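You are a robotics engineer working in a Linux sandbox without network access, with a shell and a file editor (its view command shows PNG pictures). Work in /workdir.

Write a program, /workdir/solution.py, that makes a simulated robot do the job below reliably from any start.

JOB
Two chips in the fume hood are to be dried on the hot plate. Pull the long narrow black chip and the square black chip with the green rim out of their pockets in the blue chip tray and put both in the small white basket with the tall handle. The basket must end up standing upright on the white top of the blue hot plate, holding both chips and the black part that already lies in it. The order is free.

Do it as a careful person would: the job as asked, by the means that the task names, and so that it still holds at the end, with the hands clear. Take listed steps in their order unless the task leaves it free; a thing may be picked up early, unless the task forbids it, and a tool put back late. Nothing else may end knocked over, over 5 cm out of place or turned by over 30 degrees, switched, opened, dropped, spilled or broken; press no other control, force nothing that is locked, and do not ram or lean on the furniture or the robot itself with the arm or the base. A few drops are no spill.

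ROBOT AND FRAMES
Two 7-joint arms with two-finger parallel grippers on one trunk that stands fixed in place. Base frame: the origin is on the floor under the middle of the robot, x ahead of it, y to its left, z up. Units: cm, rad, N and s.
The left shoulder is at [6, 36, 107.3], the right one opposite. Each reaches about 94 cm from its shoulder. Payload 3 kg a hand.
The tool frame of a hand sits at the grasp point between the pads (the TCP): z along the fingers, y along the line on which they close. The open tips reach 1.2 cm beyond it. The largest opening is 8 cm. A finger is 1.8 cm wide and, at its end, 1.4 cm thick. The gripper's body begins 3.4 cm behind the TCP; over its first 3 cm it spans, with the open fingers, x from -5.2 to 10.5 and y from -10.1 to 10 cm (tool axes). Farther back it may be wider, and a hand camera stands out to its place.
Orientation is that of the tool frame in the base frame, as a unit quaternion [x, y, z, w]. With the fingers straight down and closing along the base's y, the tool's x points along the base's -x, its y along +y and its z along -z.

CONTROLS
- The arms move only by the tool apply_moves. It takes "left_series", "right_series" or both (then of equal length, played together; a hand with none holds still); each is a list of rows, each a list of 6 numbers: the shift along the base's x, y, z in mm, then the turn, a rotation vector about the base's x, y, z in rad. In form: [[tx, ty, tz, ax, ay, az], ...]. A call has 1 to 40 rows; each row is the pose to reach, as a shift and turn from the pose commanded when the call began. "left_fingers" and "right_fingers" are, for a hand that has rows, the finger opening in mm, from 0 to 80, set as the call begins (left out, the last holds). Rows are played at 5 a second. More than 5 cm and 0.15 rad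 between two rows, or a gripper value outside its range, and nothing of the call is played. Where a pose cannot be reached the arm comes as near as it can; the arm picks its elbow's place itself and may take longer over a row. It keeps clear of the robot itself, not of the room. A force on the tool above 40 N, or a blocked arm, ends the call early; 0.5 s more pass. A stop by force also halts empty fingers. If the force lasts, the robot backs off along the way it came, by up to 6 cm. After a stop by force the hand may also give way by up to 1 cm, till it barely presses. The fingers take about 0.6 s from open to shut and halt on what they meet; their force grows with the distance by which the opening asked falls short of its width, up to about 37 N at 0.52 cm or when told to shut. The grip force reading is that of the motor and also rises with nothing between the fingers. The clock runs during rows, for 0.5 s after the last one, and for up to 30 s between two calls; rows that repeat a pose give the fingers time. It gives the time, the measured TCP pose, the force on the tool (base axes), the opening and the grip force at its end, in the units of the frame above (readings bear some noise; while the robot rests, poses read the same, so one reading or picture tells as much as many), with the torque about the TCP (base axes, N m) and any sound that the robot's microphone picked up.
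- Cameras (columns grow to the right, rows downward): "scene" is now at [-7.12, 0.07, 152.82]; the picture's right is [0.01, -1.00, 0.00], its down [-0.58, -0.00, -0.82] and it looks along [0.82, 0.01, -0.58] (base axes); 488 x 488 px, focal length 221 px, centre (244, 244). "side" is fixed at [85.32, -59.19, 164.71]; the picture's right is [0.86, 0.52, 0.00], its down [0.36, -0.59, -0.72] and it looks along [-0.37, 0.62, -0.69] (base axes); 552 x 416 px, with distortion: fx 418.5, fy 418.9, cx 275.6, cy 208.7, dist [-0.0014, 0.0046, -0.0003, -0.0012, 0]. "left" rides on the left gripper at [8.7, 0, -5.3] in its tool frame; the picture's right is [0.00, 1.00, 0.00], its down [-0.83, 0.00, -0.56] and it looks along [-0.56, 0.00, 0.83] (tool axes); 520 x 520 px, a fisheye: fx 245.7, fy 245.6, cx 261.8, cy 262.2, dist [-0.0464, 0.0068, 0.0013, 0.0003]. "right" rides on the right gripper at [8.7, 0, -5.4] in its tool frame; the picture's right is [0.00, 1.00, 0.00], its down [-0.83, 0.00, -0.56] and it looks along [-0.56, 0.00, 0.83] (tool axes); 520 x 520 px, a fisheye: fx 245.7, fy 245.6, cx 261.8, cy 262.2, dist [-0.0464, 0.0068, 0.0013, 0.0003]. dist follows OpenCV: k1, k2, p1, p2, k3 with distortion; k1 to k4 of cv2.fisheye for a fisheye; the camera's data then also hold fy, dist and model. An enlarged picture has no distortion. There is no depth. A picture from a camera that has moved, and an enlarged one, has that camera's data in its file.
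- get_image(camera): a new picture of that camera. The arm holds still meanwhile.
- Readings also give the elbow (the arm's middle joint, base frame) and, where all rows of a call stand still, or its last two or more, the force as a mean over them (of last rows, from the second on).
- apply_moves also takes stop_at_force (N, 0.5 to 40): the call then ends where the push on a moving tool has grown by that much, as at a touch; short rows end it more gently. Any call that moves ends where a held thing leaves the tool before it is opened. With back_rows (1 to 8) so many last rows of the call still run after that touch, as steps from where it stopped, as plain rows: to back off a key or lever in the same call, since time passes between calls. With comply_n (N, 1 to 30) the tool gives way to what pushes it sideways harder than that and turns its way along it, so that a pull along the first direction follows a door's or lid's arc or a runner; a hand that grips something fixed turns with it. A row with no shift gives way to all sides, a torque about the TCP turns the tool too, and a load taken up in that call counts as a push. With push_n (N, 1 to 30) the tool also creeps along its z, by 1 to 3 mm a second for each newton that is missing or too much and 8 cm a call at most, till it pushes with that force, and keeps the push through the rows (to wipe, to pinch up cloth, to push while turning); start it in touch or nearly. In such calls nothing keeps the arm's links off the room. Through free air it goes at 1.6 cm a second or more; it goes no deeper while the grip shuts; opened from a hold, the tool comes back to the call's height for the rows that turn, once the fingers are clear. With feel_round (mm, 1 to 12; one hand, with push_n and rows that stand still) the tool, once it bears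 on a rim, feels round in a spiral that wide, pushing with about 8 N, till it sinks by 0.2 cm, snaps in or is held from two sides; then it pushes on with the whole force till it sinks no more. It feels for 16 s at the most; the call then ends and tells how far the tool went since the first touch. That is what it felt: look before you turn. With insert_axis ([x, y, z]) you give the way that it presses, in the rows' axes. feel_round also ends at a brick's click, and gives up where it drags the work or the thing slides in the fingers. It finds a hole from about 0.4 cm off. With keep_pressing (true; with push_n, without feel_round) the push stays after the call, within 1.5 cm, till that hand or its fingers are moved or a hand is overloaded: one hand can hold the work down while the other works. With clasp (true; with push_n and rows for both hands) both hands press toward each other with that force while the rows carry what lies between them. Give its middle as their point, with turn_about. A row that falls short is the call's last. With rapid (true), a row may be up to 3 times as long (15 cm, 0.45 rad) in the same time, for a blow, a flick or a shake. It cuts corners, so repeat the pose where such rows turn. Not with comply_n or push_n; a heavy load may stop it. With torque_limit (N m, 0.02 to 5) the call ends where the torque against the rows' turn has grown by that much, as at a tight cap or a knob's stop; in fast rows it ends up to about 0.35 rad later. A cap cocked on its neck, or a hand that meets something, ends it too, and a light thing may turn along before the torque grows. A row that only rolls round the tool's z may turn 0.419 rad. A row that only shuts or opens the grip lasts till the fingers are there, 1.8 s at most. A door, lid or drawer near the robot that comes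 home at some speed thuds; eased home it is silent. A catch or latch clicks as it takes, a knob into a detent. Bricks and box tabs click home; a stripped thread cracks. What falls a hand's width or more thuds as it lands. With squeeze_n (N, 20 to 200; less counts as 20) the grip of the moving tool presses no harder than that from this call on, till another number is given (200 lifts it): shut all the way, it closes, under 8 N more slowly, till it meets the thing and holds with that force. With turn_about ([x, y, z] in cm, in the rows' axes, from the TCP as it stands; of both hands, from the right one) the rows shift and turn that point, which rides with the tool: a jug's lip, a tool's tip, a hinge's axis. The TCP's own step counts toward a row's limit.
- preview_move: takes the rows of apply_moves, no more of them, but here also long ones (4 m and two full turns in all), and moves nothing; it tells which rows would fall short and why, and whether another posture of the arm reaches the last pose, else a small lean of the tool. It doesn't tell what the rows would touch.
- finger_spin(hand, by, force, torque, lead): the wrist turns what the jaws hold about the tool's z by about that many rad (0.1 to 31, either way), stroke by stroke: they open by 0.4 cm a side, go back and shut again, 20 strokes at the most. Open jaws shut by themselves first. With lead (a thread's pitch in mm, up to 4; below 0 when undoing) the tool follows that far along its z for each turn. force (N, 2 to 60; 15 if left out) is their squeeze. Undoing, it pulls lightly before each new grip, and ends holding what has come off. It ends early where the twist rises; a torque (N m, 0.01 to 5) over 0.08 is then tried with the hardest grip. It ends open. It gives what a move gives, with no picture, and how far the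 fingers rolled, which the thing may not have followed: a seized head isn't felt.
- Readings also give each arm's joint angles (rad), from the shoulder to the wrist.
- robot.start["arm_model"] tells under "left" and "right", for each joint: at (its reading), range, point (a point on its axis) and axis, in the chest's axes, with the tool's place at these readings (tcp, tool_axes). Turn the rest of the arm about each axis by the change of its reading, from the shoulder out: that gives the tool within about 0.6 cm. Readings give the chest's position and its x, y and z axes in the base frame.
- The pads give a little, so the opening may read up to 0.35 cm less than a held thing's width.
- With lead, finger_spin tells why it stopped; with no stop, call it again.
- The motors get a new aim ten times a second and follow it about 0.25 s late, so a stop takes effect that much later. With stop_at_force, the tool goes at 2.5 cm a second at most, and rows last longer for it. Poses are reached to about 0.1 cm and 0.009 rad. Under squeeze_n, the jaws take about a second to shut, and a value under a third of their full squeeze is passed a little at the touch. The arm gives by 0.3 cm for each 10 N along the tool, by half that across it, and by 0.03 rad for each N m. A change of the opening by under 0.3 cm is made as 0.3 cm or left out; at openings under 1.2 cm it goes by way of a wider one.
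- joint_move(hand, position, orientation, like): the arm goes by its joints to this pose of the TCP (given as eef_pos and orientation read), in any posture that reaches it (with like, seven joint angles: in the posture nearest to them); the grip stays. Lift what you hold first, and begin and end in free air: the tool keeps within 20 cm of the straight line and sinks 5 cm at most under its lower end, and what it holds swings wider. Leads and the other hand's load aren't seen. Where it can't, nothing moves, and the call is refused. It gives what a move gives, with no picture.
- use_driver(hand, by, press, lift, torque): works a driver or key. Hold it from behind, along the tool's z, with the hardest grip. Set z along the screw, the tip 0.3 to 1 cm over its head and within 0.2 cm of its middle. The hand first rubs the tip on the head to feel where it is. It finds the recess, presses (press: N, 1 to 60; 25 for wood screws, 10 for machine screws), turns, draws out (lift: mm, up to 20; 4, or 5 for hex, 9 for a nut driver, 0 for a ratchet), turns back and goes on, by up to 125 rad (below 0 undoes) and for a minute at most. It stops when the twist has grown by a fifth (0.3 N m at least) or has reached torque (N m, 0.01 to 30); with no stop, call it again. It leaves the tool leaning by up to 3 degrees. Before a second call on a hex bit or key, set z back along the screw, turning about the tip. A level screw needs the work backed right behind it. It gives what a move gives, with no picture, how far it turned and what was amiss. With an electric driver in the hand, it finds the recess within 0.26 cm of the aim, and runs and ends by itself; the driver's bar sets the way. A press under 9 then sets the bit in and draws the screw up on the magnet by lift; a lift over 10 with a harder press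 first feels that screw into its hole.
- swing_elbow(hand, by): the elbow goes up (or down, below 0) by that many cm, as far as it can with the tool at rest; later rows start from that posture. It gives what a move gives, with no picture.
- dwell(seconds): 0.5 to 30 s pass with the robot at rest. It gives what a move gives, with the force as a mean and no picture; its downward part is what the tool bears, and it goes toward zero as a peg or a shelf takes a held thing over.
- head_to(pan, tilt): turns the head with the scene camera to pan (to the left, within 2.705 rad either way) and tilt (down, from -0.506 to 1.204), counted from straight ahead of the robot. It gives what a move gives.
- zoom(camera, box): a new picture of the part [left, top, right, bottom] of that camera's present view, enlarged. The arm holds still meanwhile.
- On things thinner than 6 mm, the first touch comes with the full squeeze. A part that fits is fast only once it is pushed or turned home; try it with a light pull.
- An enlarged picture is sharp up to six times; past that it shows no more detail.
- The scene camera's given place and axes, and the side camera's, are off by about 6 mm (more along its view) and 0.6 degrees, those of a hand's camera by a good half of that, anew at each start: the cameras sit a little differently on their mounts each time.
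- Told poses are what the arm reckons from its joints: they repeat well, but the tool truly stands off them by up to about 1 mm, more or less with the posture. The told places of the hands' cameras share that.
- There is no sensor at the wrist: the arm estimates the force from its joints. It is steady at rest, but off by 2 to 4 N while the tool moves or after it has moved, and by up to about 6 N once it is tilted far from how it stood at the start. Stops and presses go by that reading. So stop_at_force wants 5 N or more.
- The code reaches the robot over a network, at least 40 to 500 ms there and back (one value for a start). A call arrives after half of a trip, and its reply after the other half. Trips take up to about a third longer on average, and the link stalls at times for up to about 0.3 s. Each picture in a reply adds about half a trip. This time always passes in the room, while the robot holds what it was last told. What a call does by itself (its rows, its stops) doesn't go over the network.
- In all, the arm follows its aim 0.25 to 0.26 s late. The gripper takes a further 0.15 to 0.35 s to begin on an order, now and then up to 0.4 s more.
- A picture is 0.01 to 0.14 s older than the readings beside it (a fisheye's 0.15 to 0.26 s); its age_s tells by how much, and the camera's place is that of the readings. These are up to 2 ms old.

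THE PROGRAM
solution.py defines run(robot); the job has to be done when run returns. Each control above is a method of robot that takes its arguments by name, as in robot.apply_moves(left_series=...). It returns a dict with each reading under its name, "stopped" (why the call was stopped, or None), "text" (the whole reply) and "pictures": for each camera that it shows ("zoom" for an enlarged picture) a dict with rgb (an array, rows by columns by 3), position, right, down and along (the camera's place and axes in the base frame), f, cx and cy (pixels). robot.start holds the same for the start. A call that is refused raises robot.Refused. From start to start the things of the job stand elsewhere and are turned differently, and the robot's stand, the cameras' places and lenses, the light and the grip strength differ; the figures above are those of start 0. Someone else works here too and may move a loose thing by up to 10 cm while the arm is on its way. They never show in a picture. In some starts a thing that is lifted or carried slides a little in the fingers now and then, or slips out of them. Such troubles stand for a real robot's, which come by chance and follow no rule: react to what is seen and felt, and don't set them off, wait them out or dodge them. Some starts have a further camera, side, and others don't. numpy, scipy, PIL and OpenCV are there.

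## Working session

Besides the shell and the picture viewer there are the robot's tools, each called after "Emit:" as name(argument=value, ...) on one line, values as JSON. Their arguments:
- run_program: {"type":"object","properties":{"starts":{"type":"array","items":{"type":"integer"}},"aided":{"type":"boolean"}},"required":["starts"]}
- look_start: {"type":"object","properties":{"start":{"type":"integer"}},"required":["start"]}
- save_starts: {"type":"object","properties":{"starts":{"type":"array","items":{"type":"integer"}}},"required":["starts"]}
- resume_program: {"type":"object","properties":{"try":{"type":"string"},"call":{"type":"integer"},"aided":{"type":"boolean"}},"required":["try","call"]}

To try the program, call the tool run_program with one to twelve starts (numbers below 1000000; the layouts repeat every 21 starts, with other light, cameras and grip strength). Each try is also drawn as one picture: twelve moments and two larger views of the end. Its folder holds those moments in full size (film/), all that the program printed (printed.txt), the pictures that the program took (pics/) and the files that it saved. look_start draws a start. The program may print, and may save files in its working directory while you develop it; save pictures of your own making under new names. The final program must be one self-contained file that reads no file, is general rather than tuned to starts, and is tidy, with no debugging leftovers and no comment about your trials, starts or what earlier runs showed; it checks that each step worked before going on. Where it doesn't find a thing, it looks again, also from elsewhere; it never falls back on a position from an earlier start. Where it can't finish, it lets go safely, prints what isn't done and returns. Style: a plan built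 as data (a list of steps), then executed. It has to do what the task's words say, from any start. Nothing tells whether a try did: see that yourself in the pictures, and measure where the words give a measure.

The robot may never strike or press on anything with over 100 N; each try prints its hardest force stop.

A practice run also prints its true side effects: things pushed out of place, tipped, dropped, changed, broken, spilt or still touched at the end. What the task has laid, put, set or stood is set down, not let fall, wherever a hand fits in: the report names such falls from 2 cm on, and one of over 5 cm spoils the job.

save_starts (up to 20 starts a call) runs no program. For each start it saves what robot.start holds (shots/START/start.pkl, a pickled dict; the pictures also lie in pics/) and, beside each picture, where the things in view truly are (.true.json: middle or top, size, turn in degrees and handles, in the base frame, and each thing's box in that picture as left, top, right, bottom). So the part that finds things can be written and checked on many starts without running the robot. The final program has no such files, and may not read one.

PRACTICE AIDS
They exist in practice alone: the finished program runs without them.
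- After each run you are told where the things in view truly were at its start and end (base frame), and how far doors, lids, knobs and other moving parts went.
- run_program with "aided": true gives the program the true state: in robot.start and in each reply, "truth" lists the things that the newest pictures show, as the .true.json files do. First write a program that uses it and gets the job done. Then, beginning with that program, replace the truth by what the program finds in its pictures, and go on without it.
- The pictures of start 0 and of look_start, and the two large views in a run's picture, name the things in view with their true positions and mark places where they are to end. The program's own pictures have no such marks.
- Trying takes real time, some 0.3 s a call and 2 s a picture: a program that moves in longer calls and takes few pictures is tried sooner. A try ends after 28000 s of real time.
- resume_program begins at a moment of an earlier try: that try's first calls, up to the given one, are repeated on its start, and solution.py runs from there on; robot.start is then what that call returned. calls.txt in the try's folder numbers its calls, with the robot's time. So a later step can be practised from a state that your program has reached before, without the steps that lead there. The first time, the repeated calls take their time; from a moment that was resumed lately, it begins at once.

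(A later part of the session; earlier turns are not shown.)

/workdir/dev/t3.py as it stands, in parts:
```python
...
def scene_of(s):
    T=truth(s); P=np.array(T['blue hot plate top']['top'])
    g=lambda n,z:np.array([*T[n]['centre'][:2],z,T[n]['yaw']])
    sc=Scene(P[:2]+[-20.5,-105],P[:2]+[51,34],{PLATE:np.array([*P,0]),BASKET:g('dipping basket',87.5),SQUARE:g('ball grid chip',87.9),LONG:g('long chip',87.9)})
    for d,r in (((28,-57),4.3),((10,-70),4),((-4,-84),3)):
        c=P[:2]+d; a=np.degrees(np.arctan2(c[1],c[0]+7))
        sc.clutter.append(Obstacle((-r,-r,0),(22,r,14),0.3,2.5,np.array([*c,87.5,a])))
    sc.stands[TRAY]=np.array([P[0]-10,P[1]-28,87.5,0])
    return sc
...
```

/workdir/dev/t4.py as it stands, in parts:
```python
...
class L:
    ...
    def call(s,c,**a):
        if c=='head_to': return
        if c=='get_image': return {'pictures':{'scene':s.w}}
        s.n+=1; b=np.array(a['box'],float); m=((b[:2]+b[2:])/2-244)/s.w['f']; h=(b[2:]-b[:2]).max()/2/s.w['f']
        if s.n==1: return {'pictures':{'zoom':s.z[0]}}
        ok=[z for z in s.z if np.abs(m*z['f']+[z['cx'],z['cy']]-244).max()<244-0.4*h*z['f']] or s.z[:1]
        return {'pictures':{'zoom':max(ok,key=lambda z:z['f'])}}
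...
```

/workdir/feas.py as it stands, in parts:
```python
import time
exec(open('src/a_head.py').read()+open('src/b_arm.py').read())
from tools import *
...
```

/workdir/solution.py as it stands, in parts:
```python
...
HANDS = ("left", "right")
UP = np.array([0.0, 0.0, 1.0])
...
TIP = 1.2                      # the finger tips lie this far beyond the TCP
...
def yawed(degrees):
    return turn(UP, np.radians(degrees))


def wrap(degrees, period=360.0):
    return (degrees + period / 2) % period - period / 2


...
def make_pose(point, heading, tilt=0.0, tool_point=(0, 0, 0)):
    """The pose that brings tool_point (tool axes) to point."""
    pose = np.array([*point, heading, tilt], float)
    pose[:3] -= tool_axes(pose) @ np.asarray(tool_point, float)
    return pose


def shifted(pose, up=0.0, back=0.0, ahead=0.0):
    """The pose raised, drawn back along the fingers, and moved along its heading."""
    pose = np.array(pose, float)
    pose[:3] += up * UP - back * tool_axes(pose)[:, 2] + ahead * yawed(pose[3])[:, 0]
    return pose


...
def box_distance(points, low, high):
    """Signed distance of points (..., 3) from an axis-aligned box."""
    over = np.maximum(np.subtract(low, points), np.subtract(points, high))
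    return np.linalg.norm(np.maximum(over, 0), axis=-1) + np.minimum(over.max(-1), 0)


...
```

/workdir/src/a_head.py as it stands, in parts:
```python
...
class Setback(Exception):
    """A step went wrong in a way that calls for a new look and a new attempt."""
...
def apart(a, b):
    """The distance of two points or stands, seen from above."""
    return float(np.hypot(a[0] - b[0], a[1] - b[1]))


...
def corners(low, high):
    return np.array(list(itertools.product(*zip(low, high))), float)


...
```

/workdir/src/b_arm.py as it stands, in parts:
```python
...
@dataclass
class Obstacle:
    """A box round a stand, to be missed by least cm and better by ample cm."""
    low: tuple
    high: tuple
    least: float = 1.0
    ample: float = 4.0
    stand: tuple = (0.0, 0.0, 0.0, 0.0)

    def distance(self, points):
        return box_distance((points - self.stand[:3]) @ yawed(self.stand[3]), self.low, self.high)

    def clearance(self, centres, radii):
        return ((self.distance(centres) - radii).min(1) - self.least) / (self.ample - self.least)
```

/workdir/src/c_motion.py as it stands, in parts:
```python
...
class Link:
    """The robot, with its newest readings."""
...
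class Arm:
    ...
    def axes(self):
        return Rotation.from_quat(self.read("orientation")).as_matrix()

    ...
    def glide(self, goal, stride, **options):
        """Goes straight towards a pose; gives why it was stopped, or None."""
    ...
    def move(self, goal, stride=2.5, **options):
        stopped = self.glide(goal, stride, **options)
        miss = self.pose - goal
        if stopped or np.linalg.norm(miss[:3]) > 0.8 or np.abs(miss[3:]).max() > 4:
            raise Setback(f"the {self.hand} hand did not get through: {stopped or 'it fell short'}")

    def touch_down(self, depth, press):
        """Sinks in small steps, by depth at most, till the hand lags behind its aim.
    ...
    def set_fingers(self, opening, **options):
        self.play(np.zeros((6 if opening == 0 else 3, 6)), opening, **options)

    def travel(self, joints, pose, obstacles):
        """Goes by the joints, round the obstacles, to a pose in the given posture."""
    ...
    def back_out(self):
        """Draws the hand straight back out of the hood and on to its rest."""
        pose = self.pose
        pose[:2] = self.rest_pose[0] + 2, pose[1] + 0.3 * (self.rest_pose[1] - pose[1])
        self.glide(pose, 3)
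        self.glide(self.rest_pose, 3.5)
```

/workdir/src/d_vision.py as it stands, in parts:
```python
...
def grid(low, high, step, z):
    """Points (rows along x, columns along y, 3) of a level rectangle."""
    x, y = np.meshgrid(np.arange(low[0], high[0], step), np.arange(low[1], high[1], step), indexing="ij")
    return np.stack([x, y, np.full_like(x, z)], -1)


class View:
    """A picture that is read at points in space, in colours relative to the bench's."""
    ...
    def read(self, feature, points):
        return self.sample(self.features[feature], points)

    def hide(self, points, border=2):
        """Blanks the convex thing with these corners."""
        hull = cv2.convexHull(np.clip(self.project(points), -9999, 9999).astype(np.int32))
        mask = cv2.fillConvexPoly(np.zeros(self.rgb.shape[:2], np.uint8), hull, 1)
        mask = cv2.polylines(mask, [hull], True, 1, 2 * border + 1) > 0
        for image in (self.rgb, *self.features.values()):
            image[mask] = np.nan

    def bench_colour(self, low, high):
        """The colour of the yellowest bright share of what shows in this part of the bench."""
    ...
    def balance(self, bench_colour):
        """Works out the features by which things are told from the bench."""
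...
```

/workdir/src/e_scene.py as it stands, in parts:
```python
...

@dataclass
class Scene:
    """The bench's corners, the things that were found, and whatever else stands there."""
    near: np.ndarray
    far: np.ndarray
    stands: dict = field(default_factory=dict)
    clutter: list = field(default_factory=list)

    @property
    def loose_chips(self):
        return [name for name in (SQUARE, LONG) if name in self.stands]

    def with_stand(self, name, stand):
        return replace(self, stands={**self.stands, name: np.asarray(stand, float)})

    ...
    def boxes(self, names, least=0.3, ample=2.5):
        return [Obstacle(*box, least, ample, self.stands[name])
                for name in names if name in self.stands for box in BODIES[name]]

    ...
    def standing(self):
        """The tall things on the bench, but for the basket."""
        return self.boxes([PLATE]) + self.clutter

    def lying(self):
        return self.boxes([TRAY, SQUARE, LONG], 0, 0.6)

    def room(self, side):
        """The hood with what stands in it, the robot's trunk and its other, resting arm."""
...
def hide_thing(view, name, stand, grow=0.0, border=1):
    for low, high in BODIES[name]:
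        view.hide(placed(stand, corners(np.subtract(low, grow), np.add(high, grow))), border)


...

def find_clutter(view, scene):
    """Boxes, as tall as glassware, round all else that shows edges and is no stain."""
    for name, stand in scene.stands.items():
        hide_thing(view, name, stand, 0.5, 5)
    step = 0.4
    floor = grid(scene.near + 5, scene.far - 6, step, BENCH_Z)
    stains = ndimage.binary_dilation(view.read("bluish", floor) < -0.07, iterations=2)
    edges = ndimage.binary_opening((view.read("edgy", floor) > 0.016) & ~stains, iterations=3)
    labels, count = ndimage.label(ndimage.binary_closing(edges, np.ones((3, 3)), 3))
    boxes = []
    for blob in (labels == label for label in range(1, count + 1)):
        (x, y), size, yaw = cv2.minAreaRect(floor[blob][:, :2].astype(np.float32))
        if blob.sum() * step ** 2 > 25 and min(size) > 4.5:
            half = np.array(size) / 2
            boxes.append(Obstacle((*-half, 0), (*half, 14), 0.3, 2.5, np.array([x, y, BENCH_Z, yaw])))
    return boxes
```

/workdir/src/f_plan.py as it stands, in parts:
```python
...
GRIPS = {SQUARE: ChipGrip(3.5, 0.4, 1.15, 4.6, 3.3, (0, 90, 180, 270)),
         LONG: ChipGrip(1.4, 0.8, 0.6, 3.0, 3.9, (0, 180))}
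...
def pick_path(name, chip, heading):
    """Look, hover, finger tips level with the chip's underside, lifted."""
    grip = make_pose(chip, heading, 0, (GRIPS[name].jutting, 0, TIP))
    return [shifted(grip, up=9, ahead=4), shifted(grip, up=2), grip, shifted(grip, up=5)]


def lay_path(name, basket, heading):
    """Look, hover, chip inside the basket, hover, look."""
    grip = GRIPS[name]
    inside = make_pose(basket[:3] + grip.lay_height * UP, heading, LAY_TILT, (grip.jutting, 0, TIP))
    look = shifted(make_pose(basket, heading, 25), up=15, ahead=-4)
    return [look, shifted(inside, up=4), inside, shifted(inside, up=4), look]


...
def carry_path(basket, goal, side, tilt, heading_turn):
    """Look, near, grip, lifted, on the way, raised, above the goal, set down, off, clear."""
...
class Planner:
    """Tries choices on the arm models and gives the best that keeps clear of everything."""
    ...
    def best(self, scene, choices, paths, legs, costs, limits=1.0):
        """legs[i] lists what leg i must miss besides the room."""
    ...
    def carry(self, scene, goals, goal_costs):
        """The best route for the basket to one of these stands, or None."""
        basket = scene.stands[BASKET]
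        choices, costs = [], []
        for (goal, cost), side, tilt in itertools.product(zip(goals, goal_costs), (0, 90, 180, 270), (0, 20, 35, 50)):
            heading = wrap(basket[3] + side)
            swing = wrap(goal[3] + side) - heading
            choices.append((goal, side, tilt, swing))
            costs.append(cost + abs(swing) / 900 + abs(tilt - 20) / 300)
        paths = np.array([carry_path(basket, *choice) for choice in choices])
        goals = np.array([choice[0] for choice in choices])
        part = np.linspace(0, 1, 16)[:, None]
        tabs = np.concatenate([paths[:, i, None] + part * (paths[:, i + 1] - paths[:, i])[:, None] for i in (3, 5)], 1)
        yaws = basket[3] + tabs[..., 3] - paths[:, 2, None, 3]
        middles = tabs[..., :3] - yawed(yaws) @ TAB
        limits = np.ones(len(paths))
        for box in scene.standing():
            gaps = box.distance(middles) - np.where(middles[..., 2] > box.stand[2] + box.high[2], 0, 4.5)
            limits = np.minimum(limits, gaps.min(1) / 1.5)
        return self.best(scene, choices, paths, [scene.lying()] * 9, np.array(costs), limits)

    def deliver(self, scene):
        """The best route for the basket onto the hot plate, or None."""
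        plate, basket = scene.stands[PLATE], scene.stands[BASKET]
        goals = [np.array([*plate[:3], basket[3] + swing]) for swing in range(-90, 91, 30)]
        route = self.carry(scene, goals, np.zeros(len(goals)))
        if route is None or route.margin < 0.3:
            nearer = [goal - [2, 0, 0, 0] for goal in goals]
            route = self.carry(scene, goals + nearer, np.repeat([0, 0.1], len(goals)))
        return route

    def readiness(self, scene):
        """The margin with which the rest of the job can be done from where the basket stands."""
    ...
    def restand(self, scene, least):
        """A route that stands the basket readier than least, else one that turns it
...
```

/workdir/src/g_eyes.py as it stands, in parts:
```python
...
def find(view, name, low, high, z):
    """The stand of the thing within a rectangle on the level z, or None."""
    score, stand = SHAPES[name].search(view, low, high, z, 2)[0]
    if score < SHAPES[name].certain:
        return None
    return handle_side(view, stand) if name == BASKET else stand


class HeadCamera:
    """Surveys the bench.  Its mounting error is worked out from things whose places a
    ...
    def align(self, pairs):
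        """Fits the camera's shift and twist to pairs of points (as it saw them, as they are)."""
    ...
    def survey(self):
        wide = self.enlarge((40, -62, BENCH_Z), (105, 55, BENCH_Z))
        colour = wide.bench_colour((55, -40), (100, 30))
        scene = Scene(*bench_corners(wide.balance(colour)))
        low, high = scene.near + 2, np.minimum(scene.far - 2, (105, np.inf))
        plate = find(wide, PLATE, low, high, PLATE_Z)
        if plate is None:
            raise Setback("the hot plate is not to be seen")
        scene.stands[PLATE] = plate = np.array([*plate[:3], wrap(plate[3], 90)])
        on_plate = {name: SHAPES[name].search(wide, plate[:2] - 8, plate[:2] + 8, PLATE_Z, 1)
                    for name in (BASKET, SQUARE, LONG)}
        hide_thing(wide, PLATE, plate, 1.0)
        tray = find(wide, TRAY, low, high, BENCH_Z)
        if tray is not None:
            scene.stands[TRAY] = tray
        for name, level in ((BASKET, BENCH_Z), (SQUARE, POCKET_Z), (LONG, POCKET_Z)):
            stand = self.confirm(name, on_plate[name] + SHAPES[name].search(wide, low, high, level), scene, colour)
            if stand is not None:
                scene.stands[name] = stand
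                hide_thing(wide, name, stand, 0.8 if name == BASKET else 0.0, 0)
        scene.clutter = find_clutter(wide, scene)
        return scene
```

View /workdir/pics/s1.png

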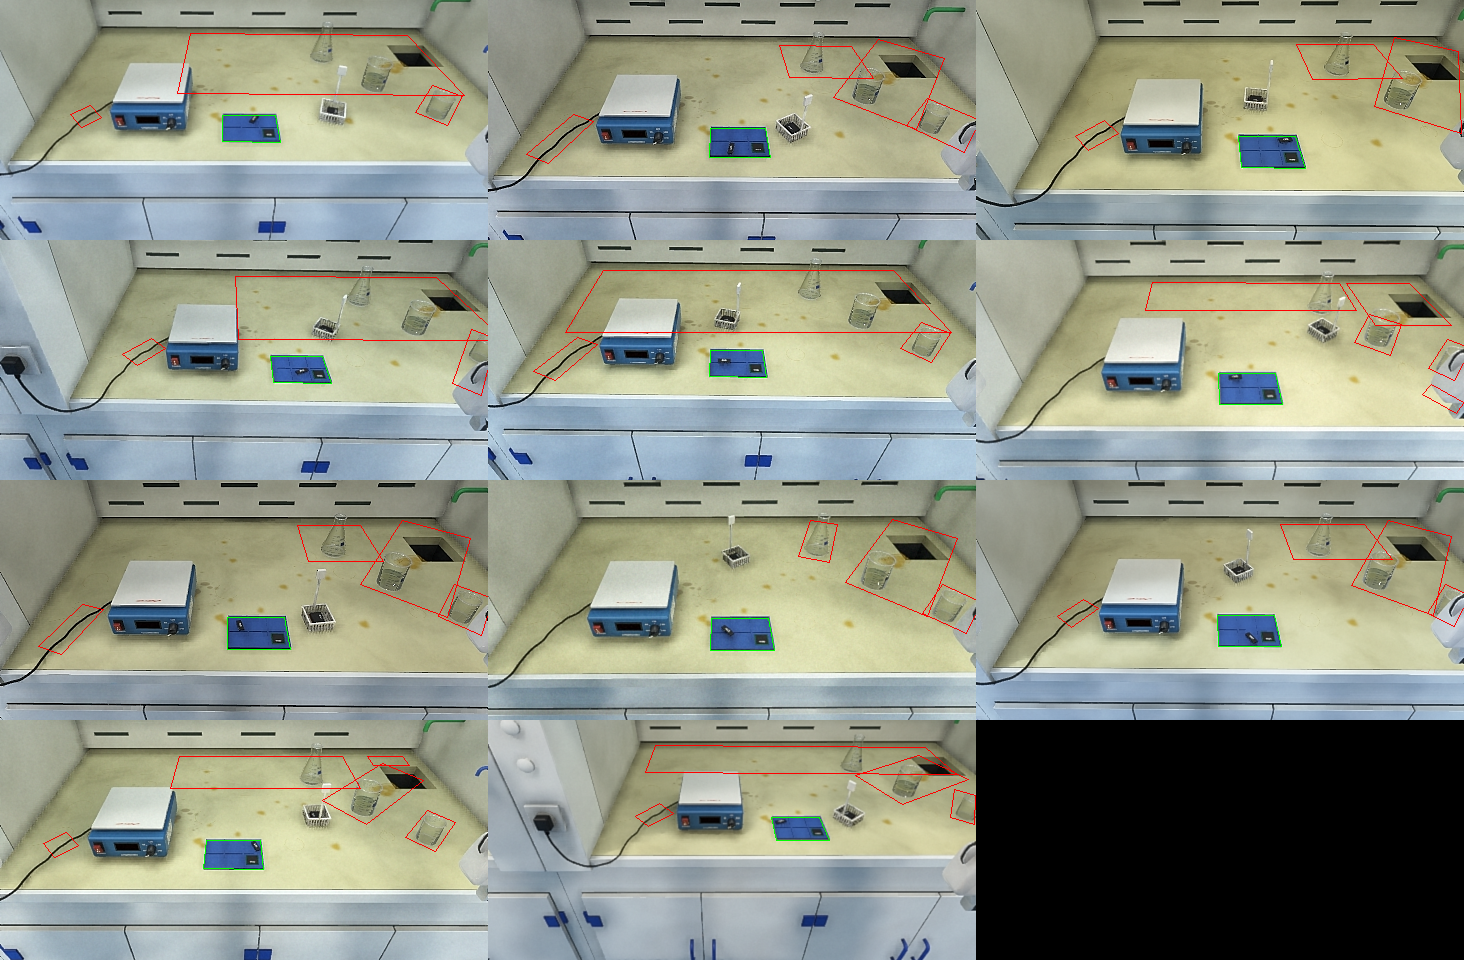

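```bash
cd /workdir && python3 - <<'EOF'
s=open('src/b_arm.py').read()
i=s.index('@dataclass\nclass Obstacle')
s=s[:i]+'''class Obstacle:
    """Something to be missed by least cm, and better by ample cm."""
    least, ample = 0.0, 2.0

    def distance(self, points):
        raise NotImplementedError

    def clearance(self, centres, radii):
        return ((self.distance(centres) - radii).min(1) - self.least) / (self.ample - self.least)


@dataclass
class Box(Obstacle):
    low: tuple
    high: tuple
    least: float = 1.0
    ample: float = 4.0
    stand: tuple = (0.0, 0.0, 0.0, 0.0)

    def distance(self, points):
        return box_distance((points - self.stand[:3]) @ yawed(self.stand[3]), self.low, self.high)


class Clutter(Obstacle):
    """Things as tall as glassware on the marked cells of a grid on the bench."""

    def __init__(self, marked, origin, step):
        self.origin, self.step, self.top = np.array(origin[:2]), step, BENCH_Z + 14
        self.gaps = ndimage.distance_transform_edt(~marked) * step if marked.any() else np.full(marked.shape, 99.0)

    def distance(self, points):
        cells = (points[..., :2] - self.origin) / self.step
        nearest = np.clip(np.round(cells), 0, np.array(self.gaps.shape) - 1).astype(int)
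        beyond = np.linalg.norm(cells - nearest, axis=-1) * self.step
        level = np.hypot(self.gaps[nearest[..., 0], nearest[..., 1]], beyond)
        return np.hypot(level, np.maximum(points[..., 2] - self.top, 0))
'''
open('src/b_arm.py','w').write(s)
s=open('src/e_scene.py').read().replace("Obstacle(","Box(")
i=s.index("def find_clutter")
s=s[:i]+'''def find_clutter(view, scene):
    """All else on the bench that shows edges and is no stain."""
    for name, stand in scene.stands.items():
        hide_thing(view, name, stand, 0.5, 5)
    step = 0.4
    floor = grid(scene.near + 5, scene.far - 6, step, BENCH_Z)
    stains = ndimage.binary_dilation(view.read("bluish", floor) < -0.07, iterations=2)
    edges = ndimage.binary_opening((view.read("edgy", floor) > 0.016) & ~stains, iterations=3)
    labels, count = ndimage.label(ndimage.binary_closing(edges, np.ones((3, 3)), 3))
    large = (np.bincount(labels.ravel()) * step ** 2 > 25) & (np.arange(count + 1) > 0)
    return Clutter(ndimage.binary_opening(large[labels], iterations=5), floor[0, 0], step)
'''
s=s.replace("scene.clutter = find","x").replace("    clutter: list = field(default_factory=list)","    clutter: Clutter = None").replace("self.boxes([PLATE]) + self.clutter","self.boxes([PLATE]) + [self.clutter]")
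open('src/e_scene.py','w').write(s)

s=open('src/f_plan.py').read()
i=s.index("        part = np.linspace(0, 1, 16)"); j=s.index("        return self.best(scene, choices, paths, [scene.lying()] * 9")
s=s[:i]+'''        part = np.linspace(0, 1, 16)[:, None]
        tabs = np.concatenate([paths[:, i, None] + part * (paths[:, i + 1] - paths[:, i])[:, None] for i in (3, 5)], 1)
        middles = tabs[..., :3] - yawed(basket[3] + tabs[..., 3] - paths[:, 2, None, 3]) @ TAB
        from_plate = np.where(middles[..., 2] > PLATE_Z + 1, 9, scene.boxes([PLATE])[0].distance(middles) - 5)
        from_clutter = scene.clutter.distance(middles)
        from_clutter -= np.minimum(from_clutter[:, :1] - 1.5, 5)
        limits = np.minimum(from_plate, from_clutter).min(1) / 1.5
'''+s[j:]
s=s.replace("        goals = np.array([choice[0] for choice in choices])\n","")
s=s.replace('''    def deliver(self, scene):''','''    def inspect(self, scene, point):
        """The best route to a pose from which a hand's camera looks down on a point."""
        choices = list(itertools.product((0, -40, 40), (0, 20, 40), (0, 7, 14)))
        poses = [make_pose([*point[:2], max(point[2], BENCH_Z) + 22], heading, tilt, (9, 0, -5))
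                 for heading, tilt, _ in choices]
        paths = [[shifted(pose, ahead=-short)] * 2 for pose, (_, _, short) in zip(poses, choices)]
        costs = np.array([short / 25 + tilt / 300 + abs(heading) / 400 for heading, tilt, short in choices])
        return self.best(scene, choices, paths, [scene.boxes([BASKET], 2, 5)], costs)

    def deliver(self, scene):''')
open('src/f_plan.py','w').write(s)

s=open('dev/t3.py').read()
i=s.index("    for d,r in (((28"); j=s.index("    sc.stands[TRAY]")
s=s[:i]+'''    fl=grid(sc.near,sc.far,0.4,0); m=np.zeros(fl.shape[:2],bool)
    for d,r in (((28,-57),4.3),((10,-70),4),((-4,-84),3)):
        c=P[:2]+d; a=np.degrees(np.arctan2(c[1],c[0]+7))
        m|=Box((0,0,-1),(20,0,1),stand=np.array([*c,0,a])).distance(fl)<r+1.5
    sc.clutter=Clutter(m,fl[0,0],0.4)
'''+s[j:]
open('dev/t3.py','w').write(s)

s=open('src/g_eyes.py').read()
s+='''

class HandCamera:
    """Measures things from close by.  Its mounting error is worked out from where it
    sees the pads of the open fingers."""

    def __init__(self, arm):
        self.arm = arm
        self.shift = np.zeros(3)

    def picture(self):
        return self.arm.link.call("get_image", camera=self.arm.hand)["pictures"][self.arm.hand]

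    def calibrate(self):
        self.picture()

    def look(self, around):
        """A view without the hand in it, balanced on the bench round a point."""
        view = View(self.picture(), self.arm.axes @ self.shift)
        half = self.arm.opening / 2
        parts = [((-2.1, -12, -4.5), (2.1, 12, -3.4))]
        for side in (-1, 1):
            parts += [((-0.9, side * (half - 0.2), -1), (0.9, side * (half + 1.5), TIP)),
                      ((-1.1, side * half, -3.4), (1.1, side * (half + 2.7), -1))]
        if 0.5 < 2 * half < 3.7 and self.arm.read("grasp_force") > 8:
            parts.append(((-1.3, -half, 0.5), (3.3, half, 1.9)))
        for low, high in parts:
            view.hide(self.arm.pose[:3] + corners(low, high) @ self.arm.axes.T)
        return view.balance(view.bench_colour(np.subtract(around[:2], (12, 30)), np.add(around[:2], 30)))

    def measure(self, name, stand, scene, reach=12.0):
        """The stand of a thing that is expected at stand, or None."""
        view = self.look(stand)
        if name in (SQUARE, LONG):
            for other in {BASKET, SQUARE} & set(scene.stands) - {name}:
                hide_thing(view, other, scene.stands[other], 0.1)
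        for span in (min(reach, 3.0), reach):
            found = find(view, name, stand[:2] - span, stand[:2] + span, stand[2])
            if found is not None:
                return found
        return None
'''
open('src/g_eyes.py','w').write(s)
EOF
cat > src/h_job.py <<'EOF'


# ---------------------------------------------------------------- the job

class Job:
    """The robot at work: what it knows, and the things it can do."""

    def __init__(self, robot):
        self.link = Link(robot)
        self.arms = {hand: Arm(self.link, hand) for hand in HANDS}
        self.cameras = {hand: HandCamera(arm) for hand, arm in self.arms.items()}
        self.planner = Planner({hand: arm.model for hand, arm in self.arms.items()})
        self.head, self.scene = None, None
        self.aligned = False
        self.laid = set()

    # -- looking

    def survey(self):
        """Takes both arms out of the way and finds everything anew."""
        for arm in self.arms.values():
            self.rest(arm)
        if self.head is None:
            self.head = HeadCamera(self.link)
            for camera in self.cameras.values():
                camera.calibrate()
        self.scene = self.head.survey()
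        if BASKET not in self.scene.stands:
            raise Setback("the basket is not to be seen")

    def align_head(self):
        pairs = []
        for name, height in ((SQUARE, 0.25), (BASKET, RIM_HEIGHT)):
            seen = self.scene.stands.get(name)
            route = None if seen is None else self.planner.inspect(self.scene, seen)
            if route is not None:
                self.begin(route)
                true = self.cameras[route.hand].measure(name, seen, self.scene, 7)
                if true is not None:
                    pairs.append((seen[:3] + height * UP, true[:3] + height * UP))
        if not pairs:
            raise Setback("the hand's camera does not see what the head's saw")
        self.head.align(pairs)
        self.aligned = True

    def remeasure(self, hand, name, expected, tolerance=2.5):
        """The thing's exact stand, which must be about the expected one."""
        found = self.cameras[hand].measure(name, expected, self.scene)
        if found is None:
            raise Setback(f"the {hand} hand's camera does not find the {name}")
        found[3] = expected[3] + wrap(found[3] - expected[3], 360 if name == BASKET else SHAPES[name].period)
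        if apart(found, expected) > tolerance or abs(found[3] - expected[3]) > 20:
            raise Setback(f"the {name} is not where it was")
        return found

    # -- getting about

    def obstacles(self, arm):
        return self.scene.room(arm.model.side) + self.scene.lying() + self.scene.boxes([BASKET], 0.5, 6)

    def rest(self, arm):
        if arm.resting:
            return
        if self.scene is None:
            arm.back_out()
        else:
            arm.travel(arm.rest_joints, arm.rest_pose, self.obstacles(arm))

    def begin(self, route):
        """Brings the route's hand to its first pose, with the other one at rest."""
        arm = self.arms[route.hand]
        for other in self.arms.values():
            if other is not arm:
                self.rest(other)
        arm.travel(route.joints, route.path[0], self.obstacles(arm))
        return arm

    # -- the chips

    def take_chip(self, arm, name, heading):
        """Pinches the chip with the finger tips resting beside it, and lifts it."""
        grip, expected = GRIPS[name], self.scene.stands[name]
        arm.set_fingers(grip.opening)
        chip = self.remeasure(arm.hand, name, expected)
        _, hover, low, lifted = pick_path(name, chip, heading + chip[3] - expected[3])
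        arm.move(hover)
        arm.move(shifted(low, up=0.55), 0.5, stop_at_force=8)
        if not arm.touch_down(1.3, 0.08):
            raise Setback(f"the fingers feel nothing beside the {name}")
        arm.set_fingers(0, squeeze_n=20)
        place = arm.pose
        self.check_hold(arm, name, grip.width)
        arm.move(shifted(place, up=1.2), 0.3)
        arm.move(lifted, 1.2)
        self.check_hold(arm, name, grip.width)
        return place

    def lay_chip(self, arm, name, heading):
        """Lowers the chip into the basket as far as the fingers fit, and lets go."""
        grip, expected = GRIPS[name], self.scene.stands[BASKET]
        basket = self.remeasure(arm.hand, BASKET, expected)
        _, hover, inside, _, clear = lay_path(name, basket, heading + basket[3] - expected[3])
        arm.move(hover, 1.5)
        self.check_hold(arm, name, grip.width)
        arm.move(shifted(inside, up=1.2), 0.6, stop_at_force=7)
        arm.touch_down(1.2, -0.05)
        self.check_hold(arm, name, grip.width)
        arm.set_fingers(grip.width + 0.5)
        self.laid.add(name)
        arm.move(hover, 0.8)
        arm.move(clear)
        self.cameras[arm.hand].picture()

    @staticmethod
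    def check_hold(arm, name, width):
        if not width - 0.4 < arm.opening < width + 0.3:
            raise Setback(f"the fingers do not hold the {name}")

    def load(self, name):
        route = self.planner.load(self.scene, name) if name in self.scene.stands else None
        if route is None and name == SQUARE and LONG in self.scene.stands:
            name, route = LONG, self.planner.load(self.scene, LONG)
        if route is None:
            raise Setback(f"there is no way to bring the {name} to the basket")
        self.laid.discard(name)
        arm = self.begin(route)
        try:
            self.take_chip(arm, name, route.path[0, 3])
            for pose in route.path[4:7]:
                arm.move(pose, 2.0)
            self.lay_chip(arm, name, route.path[6, 3])
        except Setback:
            arm.set_fingers(GRIPS[name].width + 0.5)
            arm.glide(shifted(arm.pose, up=5), 1.5)
            raise

    # -- the basket

    def carry(self, route):
        """Takes the basket by its handle and sets it down at the route's goal."""
        goal, side, tilt, swing = route.choice
        expected = self.scene.stands[BASKET]
        arm = self.begin(route)
        width = 2.4 if side % 180 == 0 else 0.9
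        arm.set_fingers(width + 3.5)
        basket = self.remeasure(arm.hand, BASKET, expected)
        path = np.array(carry_path(basket, goal, side, tilt, swing - basket[3] + expected[3]))
        path[:, 3] += 360 * np.round((route.path[0, 3] - path[0, 3]) / 360)
        near, grip, lifted, between, raised, above, end, off, clear = path[1:]
        arm.move(near, 1.5)
        arm.move(grip, 1.0)
        arm.set_fingers(0, squeeze_n=200)
        self.check_hold(arm, BASKET, width)
        arm.move(lifted, 0.6)
        self.cameras[arm.hand].picture()
        for pose in (between, raised, above):
            arm.move(pose, 1.8)
        self.cameras[arm.hand].picture()
        arm.glide(shifted(end, up=0.5), 0.5, stop_at_force=6)
        arm.touch_down(1.5, 0.0)
        arm.set_fingers(width + 3.5)
        self.scene = self.scene.with_stand(BASKET, goal)
        arm.move(off, 1.2)
        arm.move(clear)
        self.cameras[arm.hand].picture()

    def basket_ready(self):
        if not self.scene.loose_chips:
            return self.basket_on_plate() or self.planner.readiness(self.scene) > 0
        return self.planner.readiness(self.scene) > 0.3

    def restand_basket(self):
        route = self.planner.restand(self.scene, self.planner.readiness(self.scene))
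        if route is None:
            raise Setback("there is no better place for the basket")
        self.carry(route)

    def deliver_basket(self):
        route = self.planner.deliver(self.scene)
        if route is None:
            raise Setback("there is no way to bring the basket to the hot plate")
        self.carry(route)

    def basket_on_plate(self):
        basket, plate = self.scene.stands[BASKET], self.scene.stands[PLATE]
        return basket[2] == PLATE_Z and np.abs(basket[:2] - plate[:2]).max() < 4.5

    def chip_inside(self, name):
        return name in self.laid and name not in self.scene.stands


@dataclass
class Step:
    title: str
    is_done: Callable[[Job], bool]
    act: Callable[[Job], None]


PLAN = [
    Step("check the head's camera against a hand's", lambda job: job.aligned, Job.align_head),
    Step("stand the basket within easy reach", Job.basket_ready, Job.restand_basket),
    Step("lay the square chip in the basket", lambda job: job.chip_inside(SQUARE), lambda job: job.load(SQUARE)),
    Step("lay the long chip in the basket", lambda job: job.chip_inside(LONG), lambda job: job.load(LONG)),
    Step("stand the basket on the hot plate", Job.basket_on_plate, Job.deliver_basket),
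]


def run(robot):
    """Looks, carries out the first step of the plan that is not done, and looks again."""
    job = Job(robot)
    for _ in range(10):
        try:
            job.survey()
            step = next((step for step in PLAN if not step.is_done(job)), None)
            if step is None:
                print("Done: the basket stands on the hot plate with both chips in it.")
                return
            print("Step:", step.title)
            step.act(job)
        except Setback as setback:
            print("Setback:", setback)
EOF
cat > dev/harness.py <<'EOF'


# ================= practice-only harness
import json as _json, pickle as _pickle, time as _time
USE_TRUTH = @TRUTH@
_N = {BASKET: 'dipping basket', SQUARE: 'ball grid chip', LONG: 'long chip', PLATE: 'blue hot plate top'}
_T, _LOG, _CNT, _LAST = {}, [], [0], {}
_out = open('dev.log', 'w')
np.set_printoptions(precision=2, suppress=True, linewidth=200)
def _say(*a): print(*a, file=_out, flush=True)
_print = print
def print(*a, **k):
    _print(*a, **k)
    if 'file' not in k: _say('##', *a)
_call = Link.call
def _note(reply):
    for t in reply.get('truth') or []:
        old = _T.get(t['name']); _T[t['name']] = t
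        if t['name'] in ('dipping basket', 'ball grid chip', 'long chip', 'chip tray', 'power module') and (old is None or old['centre'] != t['centre'] or old['yaw'] != t['yaw']):
            _say('      truth', t['name'], t['centre'], t['yaw'], 'tilt', t['tilt'])
def _wrapped(self, control, **a):
    if not _CNT[0]: _note(self.robot.start)
    _CNT[0] += 1
    r = _call(self, control, **a); _note(r)
    hand = a.get('hand') or next((h for h in HANDS if h + '_series' in a), None)
    if hand:
        _say('  %d %s %s t=%.1f' % (_CNT[0], control[:5], hand[0], r['time']), r[hand + '_eef_pos'], 'F', r[hand + '_wrist_force'], 'w', r[hand + '_gripper_width'], 'g', r[hand + '_grasp_force'],
             {k: v for k, v in a.items() if k in ('stop_at_force', hand + '_fingers')} or '', r['stopped'] or '', [l for l in r['text'].split('\n') if 'sound' in l or 'short' in l or 'heard' in l] or '')
    if r.get('pictures'):
        _LOG.append(dict(n=_CNT[0], control=control, args=a, seen=[t['name'] for t in r.get('truth') or []], truth=dict(_T), reading={k: v for k, v in self.reading.items() if k not in ('pictures', 'truth', 'text', 'arm_model')}))
        _pickle.dump(_LOG, open('log.pkl', 'wb'))
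    return r
Link.call = _wrapped
def _true_stand(name, z):
    t = _T.get(_N[name])
    if t is None: return None
    c = np.array([*t.get('centre', t.get('top'))[:2], z, t['yaw']], float)
    if name == BASKET: c[:3] -= yawed(c[3]) @ [0.1, 0, 0]
    return c
_measure = HandCamera.measure
def _m(self, name, stand, scene, *a, **k):
    found = _measure(self, name, stand, scene, *a, **k); true = _true_stand(name, stand[2])
    _LOG[-1].update(measure=name, expected=stand, found=found); _pickle.dump(_LOG, open('log.pkl', 'wb'))
    err = None if found is None or true is None else np.array([*(found - true)[:2], wrap(found[3] - true[3], 360 if name == BASKET else SHAPES[name].period)])
    _say('    measure', self.arm.hand, name, 'found', found, 'ERR', err)
    return true if USE_TRUTH and true is not None else found
HandCamera.measure = _m
_survey = HeadCamera.survey
def _s(self):
    sc = _survey(self)
    _say('    survey', {n[:4]: (v[[0, 1, 2, 3]].round(1).tolist(), None if n not in _N or _true_stand(n, 0) is None else (v - _true_stand(n, 0))[:2].round(1).tolist()) for n, v in sc.stands.items()})
    return sc
HeadCamera.survey = _s
_begin = Job.begin
def _b(self, route):
    _say('    route', route.hand, route.choice, 'margin %.2f' % route.margin, route.joints, 'cpu %.0f' % _time.process_time())
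    return _begin(self, route)
Job.begin = _b
EOF
cat > build.py <<'EOF'
import sys,glob
s=''.join(open(f).read() for f in sorted(glob.glob('/workdir/src/*.py')))
if len(sys.argv)>1: s+=open('/workdir/dev/harness.py').read().replace('@TRUTH@',str(sys.argv[1]=='truth'))
open('/workdir/solution.py','w').write(s); compile(s,'solution.py','exec'); print(len(s.split('\n')),'lines')
EOF
python3 build.py truth
```

```text
1244 lines
```

Emit:
run_program(starts=[42], aided=true)

```text
start 42: the program ran to its end; ended at 363 s after 217 calls; force stops 0; side effects: none; picture: runs/010_start42/film.png
truly, at the start (base frame, cm): long chip middle [62.7, -7.2, 88.5], turned -35.0 degrees; dipping basket middle [65.6, -30.6, 95.2], turned -19.0 degrees; ball grid chip middle [57.5, -11.0, 88.1], turned -90.0 degrees; blue hot plate top top [70.0, 22.0, 97.0], turned -90.0 degrees; blue hot plate heat dial middle [56.7, 15.6, 92.2], turned to 0.0 degrees (shut 0.0, open 240.0); blue hot plate power switch middle [57.2, 29.4, 92.5], turned to -13.0 degrees (shut -13.0, open 13.0)
truly, at the end (base frame, cm): long chip middle [62.4, -6.6, 88.3], turned -14.0 degrees; dipping basket middle [65.6, -30.6, 95.2], turned -19.0 degrees; ball grid chip middle [56.4, -11.6, 88.1], turned -90.0 degrees; blue hot plate top top [70.0, 22.0, 97.0], turned -90.0 degrees; chip tray middle [59.6, -5.7, 87.8], turned -90.0 degrees; power module middle [65.5, -30.6, 88.6], turned -19.0 degrees; blue hot plate heat dial middle [56.7, 15.6, 92.2], turned to 0.0 degrees (shut 0.0, open 240.0); blue hot plate plug middle [44.8, 62.4, 103.0], turned -90.0 degrees; blue hot plate middle [69.0, 22.0, 92.2], turned -90.0 degrees; blue hot plate power switch middle [57.2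, 29.4, 92.5], turned to -13.0 degrees (shut -13.0, open 13.0); blue hot plate cord middle [54.0, 48.3, 89.6]; beaker middle [80.0, -48.0, 92.3], turned -90.0 degrees
truly, parts that move: blue hot plate heat dial turns from 0 (shut) to 240 (open) degrees: 0 at the start, 0 to 0 on the way, 0 at the end; blue hot plate power switch turns from -13 (shut) to 13 (open) degrees: -13 at the start, -13 to -13 on the way, -13 at the end
Step: check the head's camera against a hand's
Step: lay the square chip in the basket
Setback: the right hand did not get through: stopped in row 3 (right hand): the held thing left the tool; the commanded pose is now the measured one
Step: lay the square chip in the basket
Setback: the right hand did not get through: stopped in row 3 (right hand): the held thing left the tool; the commanded pose is now the measured one
Step: lay the square chip in the basket
Setback: the right hand did not get through: stopped in row 3 (right hand): the held thing left the tool; the commanded pose is now the measured one
Step: lay the square chip in the basket
Setback: the right hand did not get through: stopped in row 3 (right hand): the held thing left the tool; the commanded pose is now the measured one
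Step: lay the square chip in the basket
Setback: the fingers do not hold the square chip
Step: lay the square chip in the basket
Setback: the right hand did not get through: stopped in row 3 (right hand): the held thing left the tool; the commanded pose is now the measured one
Step: lay the square chip in the basket
Setback: the fingers do not hold the square chip
Step: lay the square chip in the basket
Setback: the right hand did not get through: stopped in row 3 (right hand): the held thing left the tool; the commanded pose is now the measured one
Step: lay the square chip in the basket
Setback: the fingers do not hold the square chip
```

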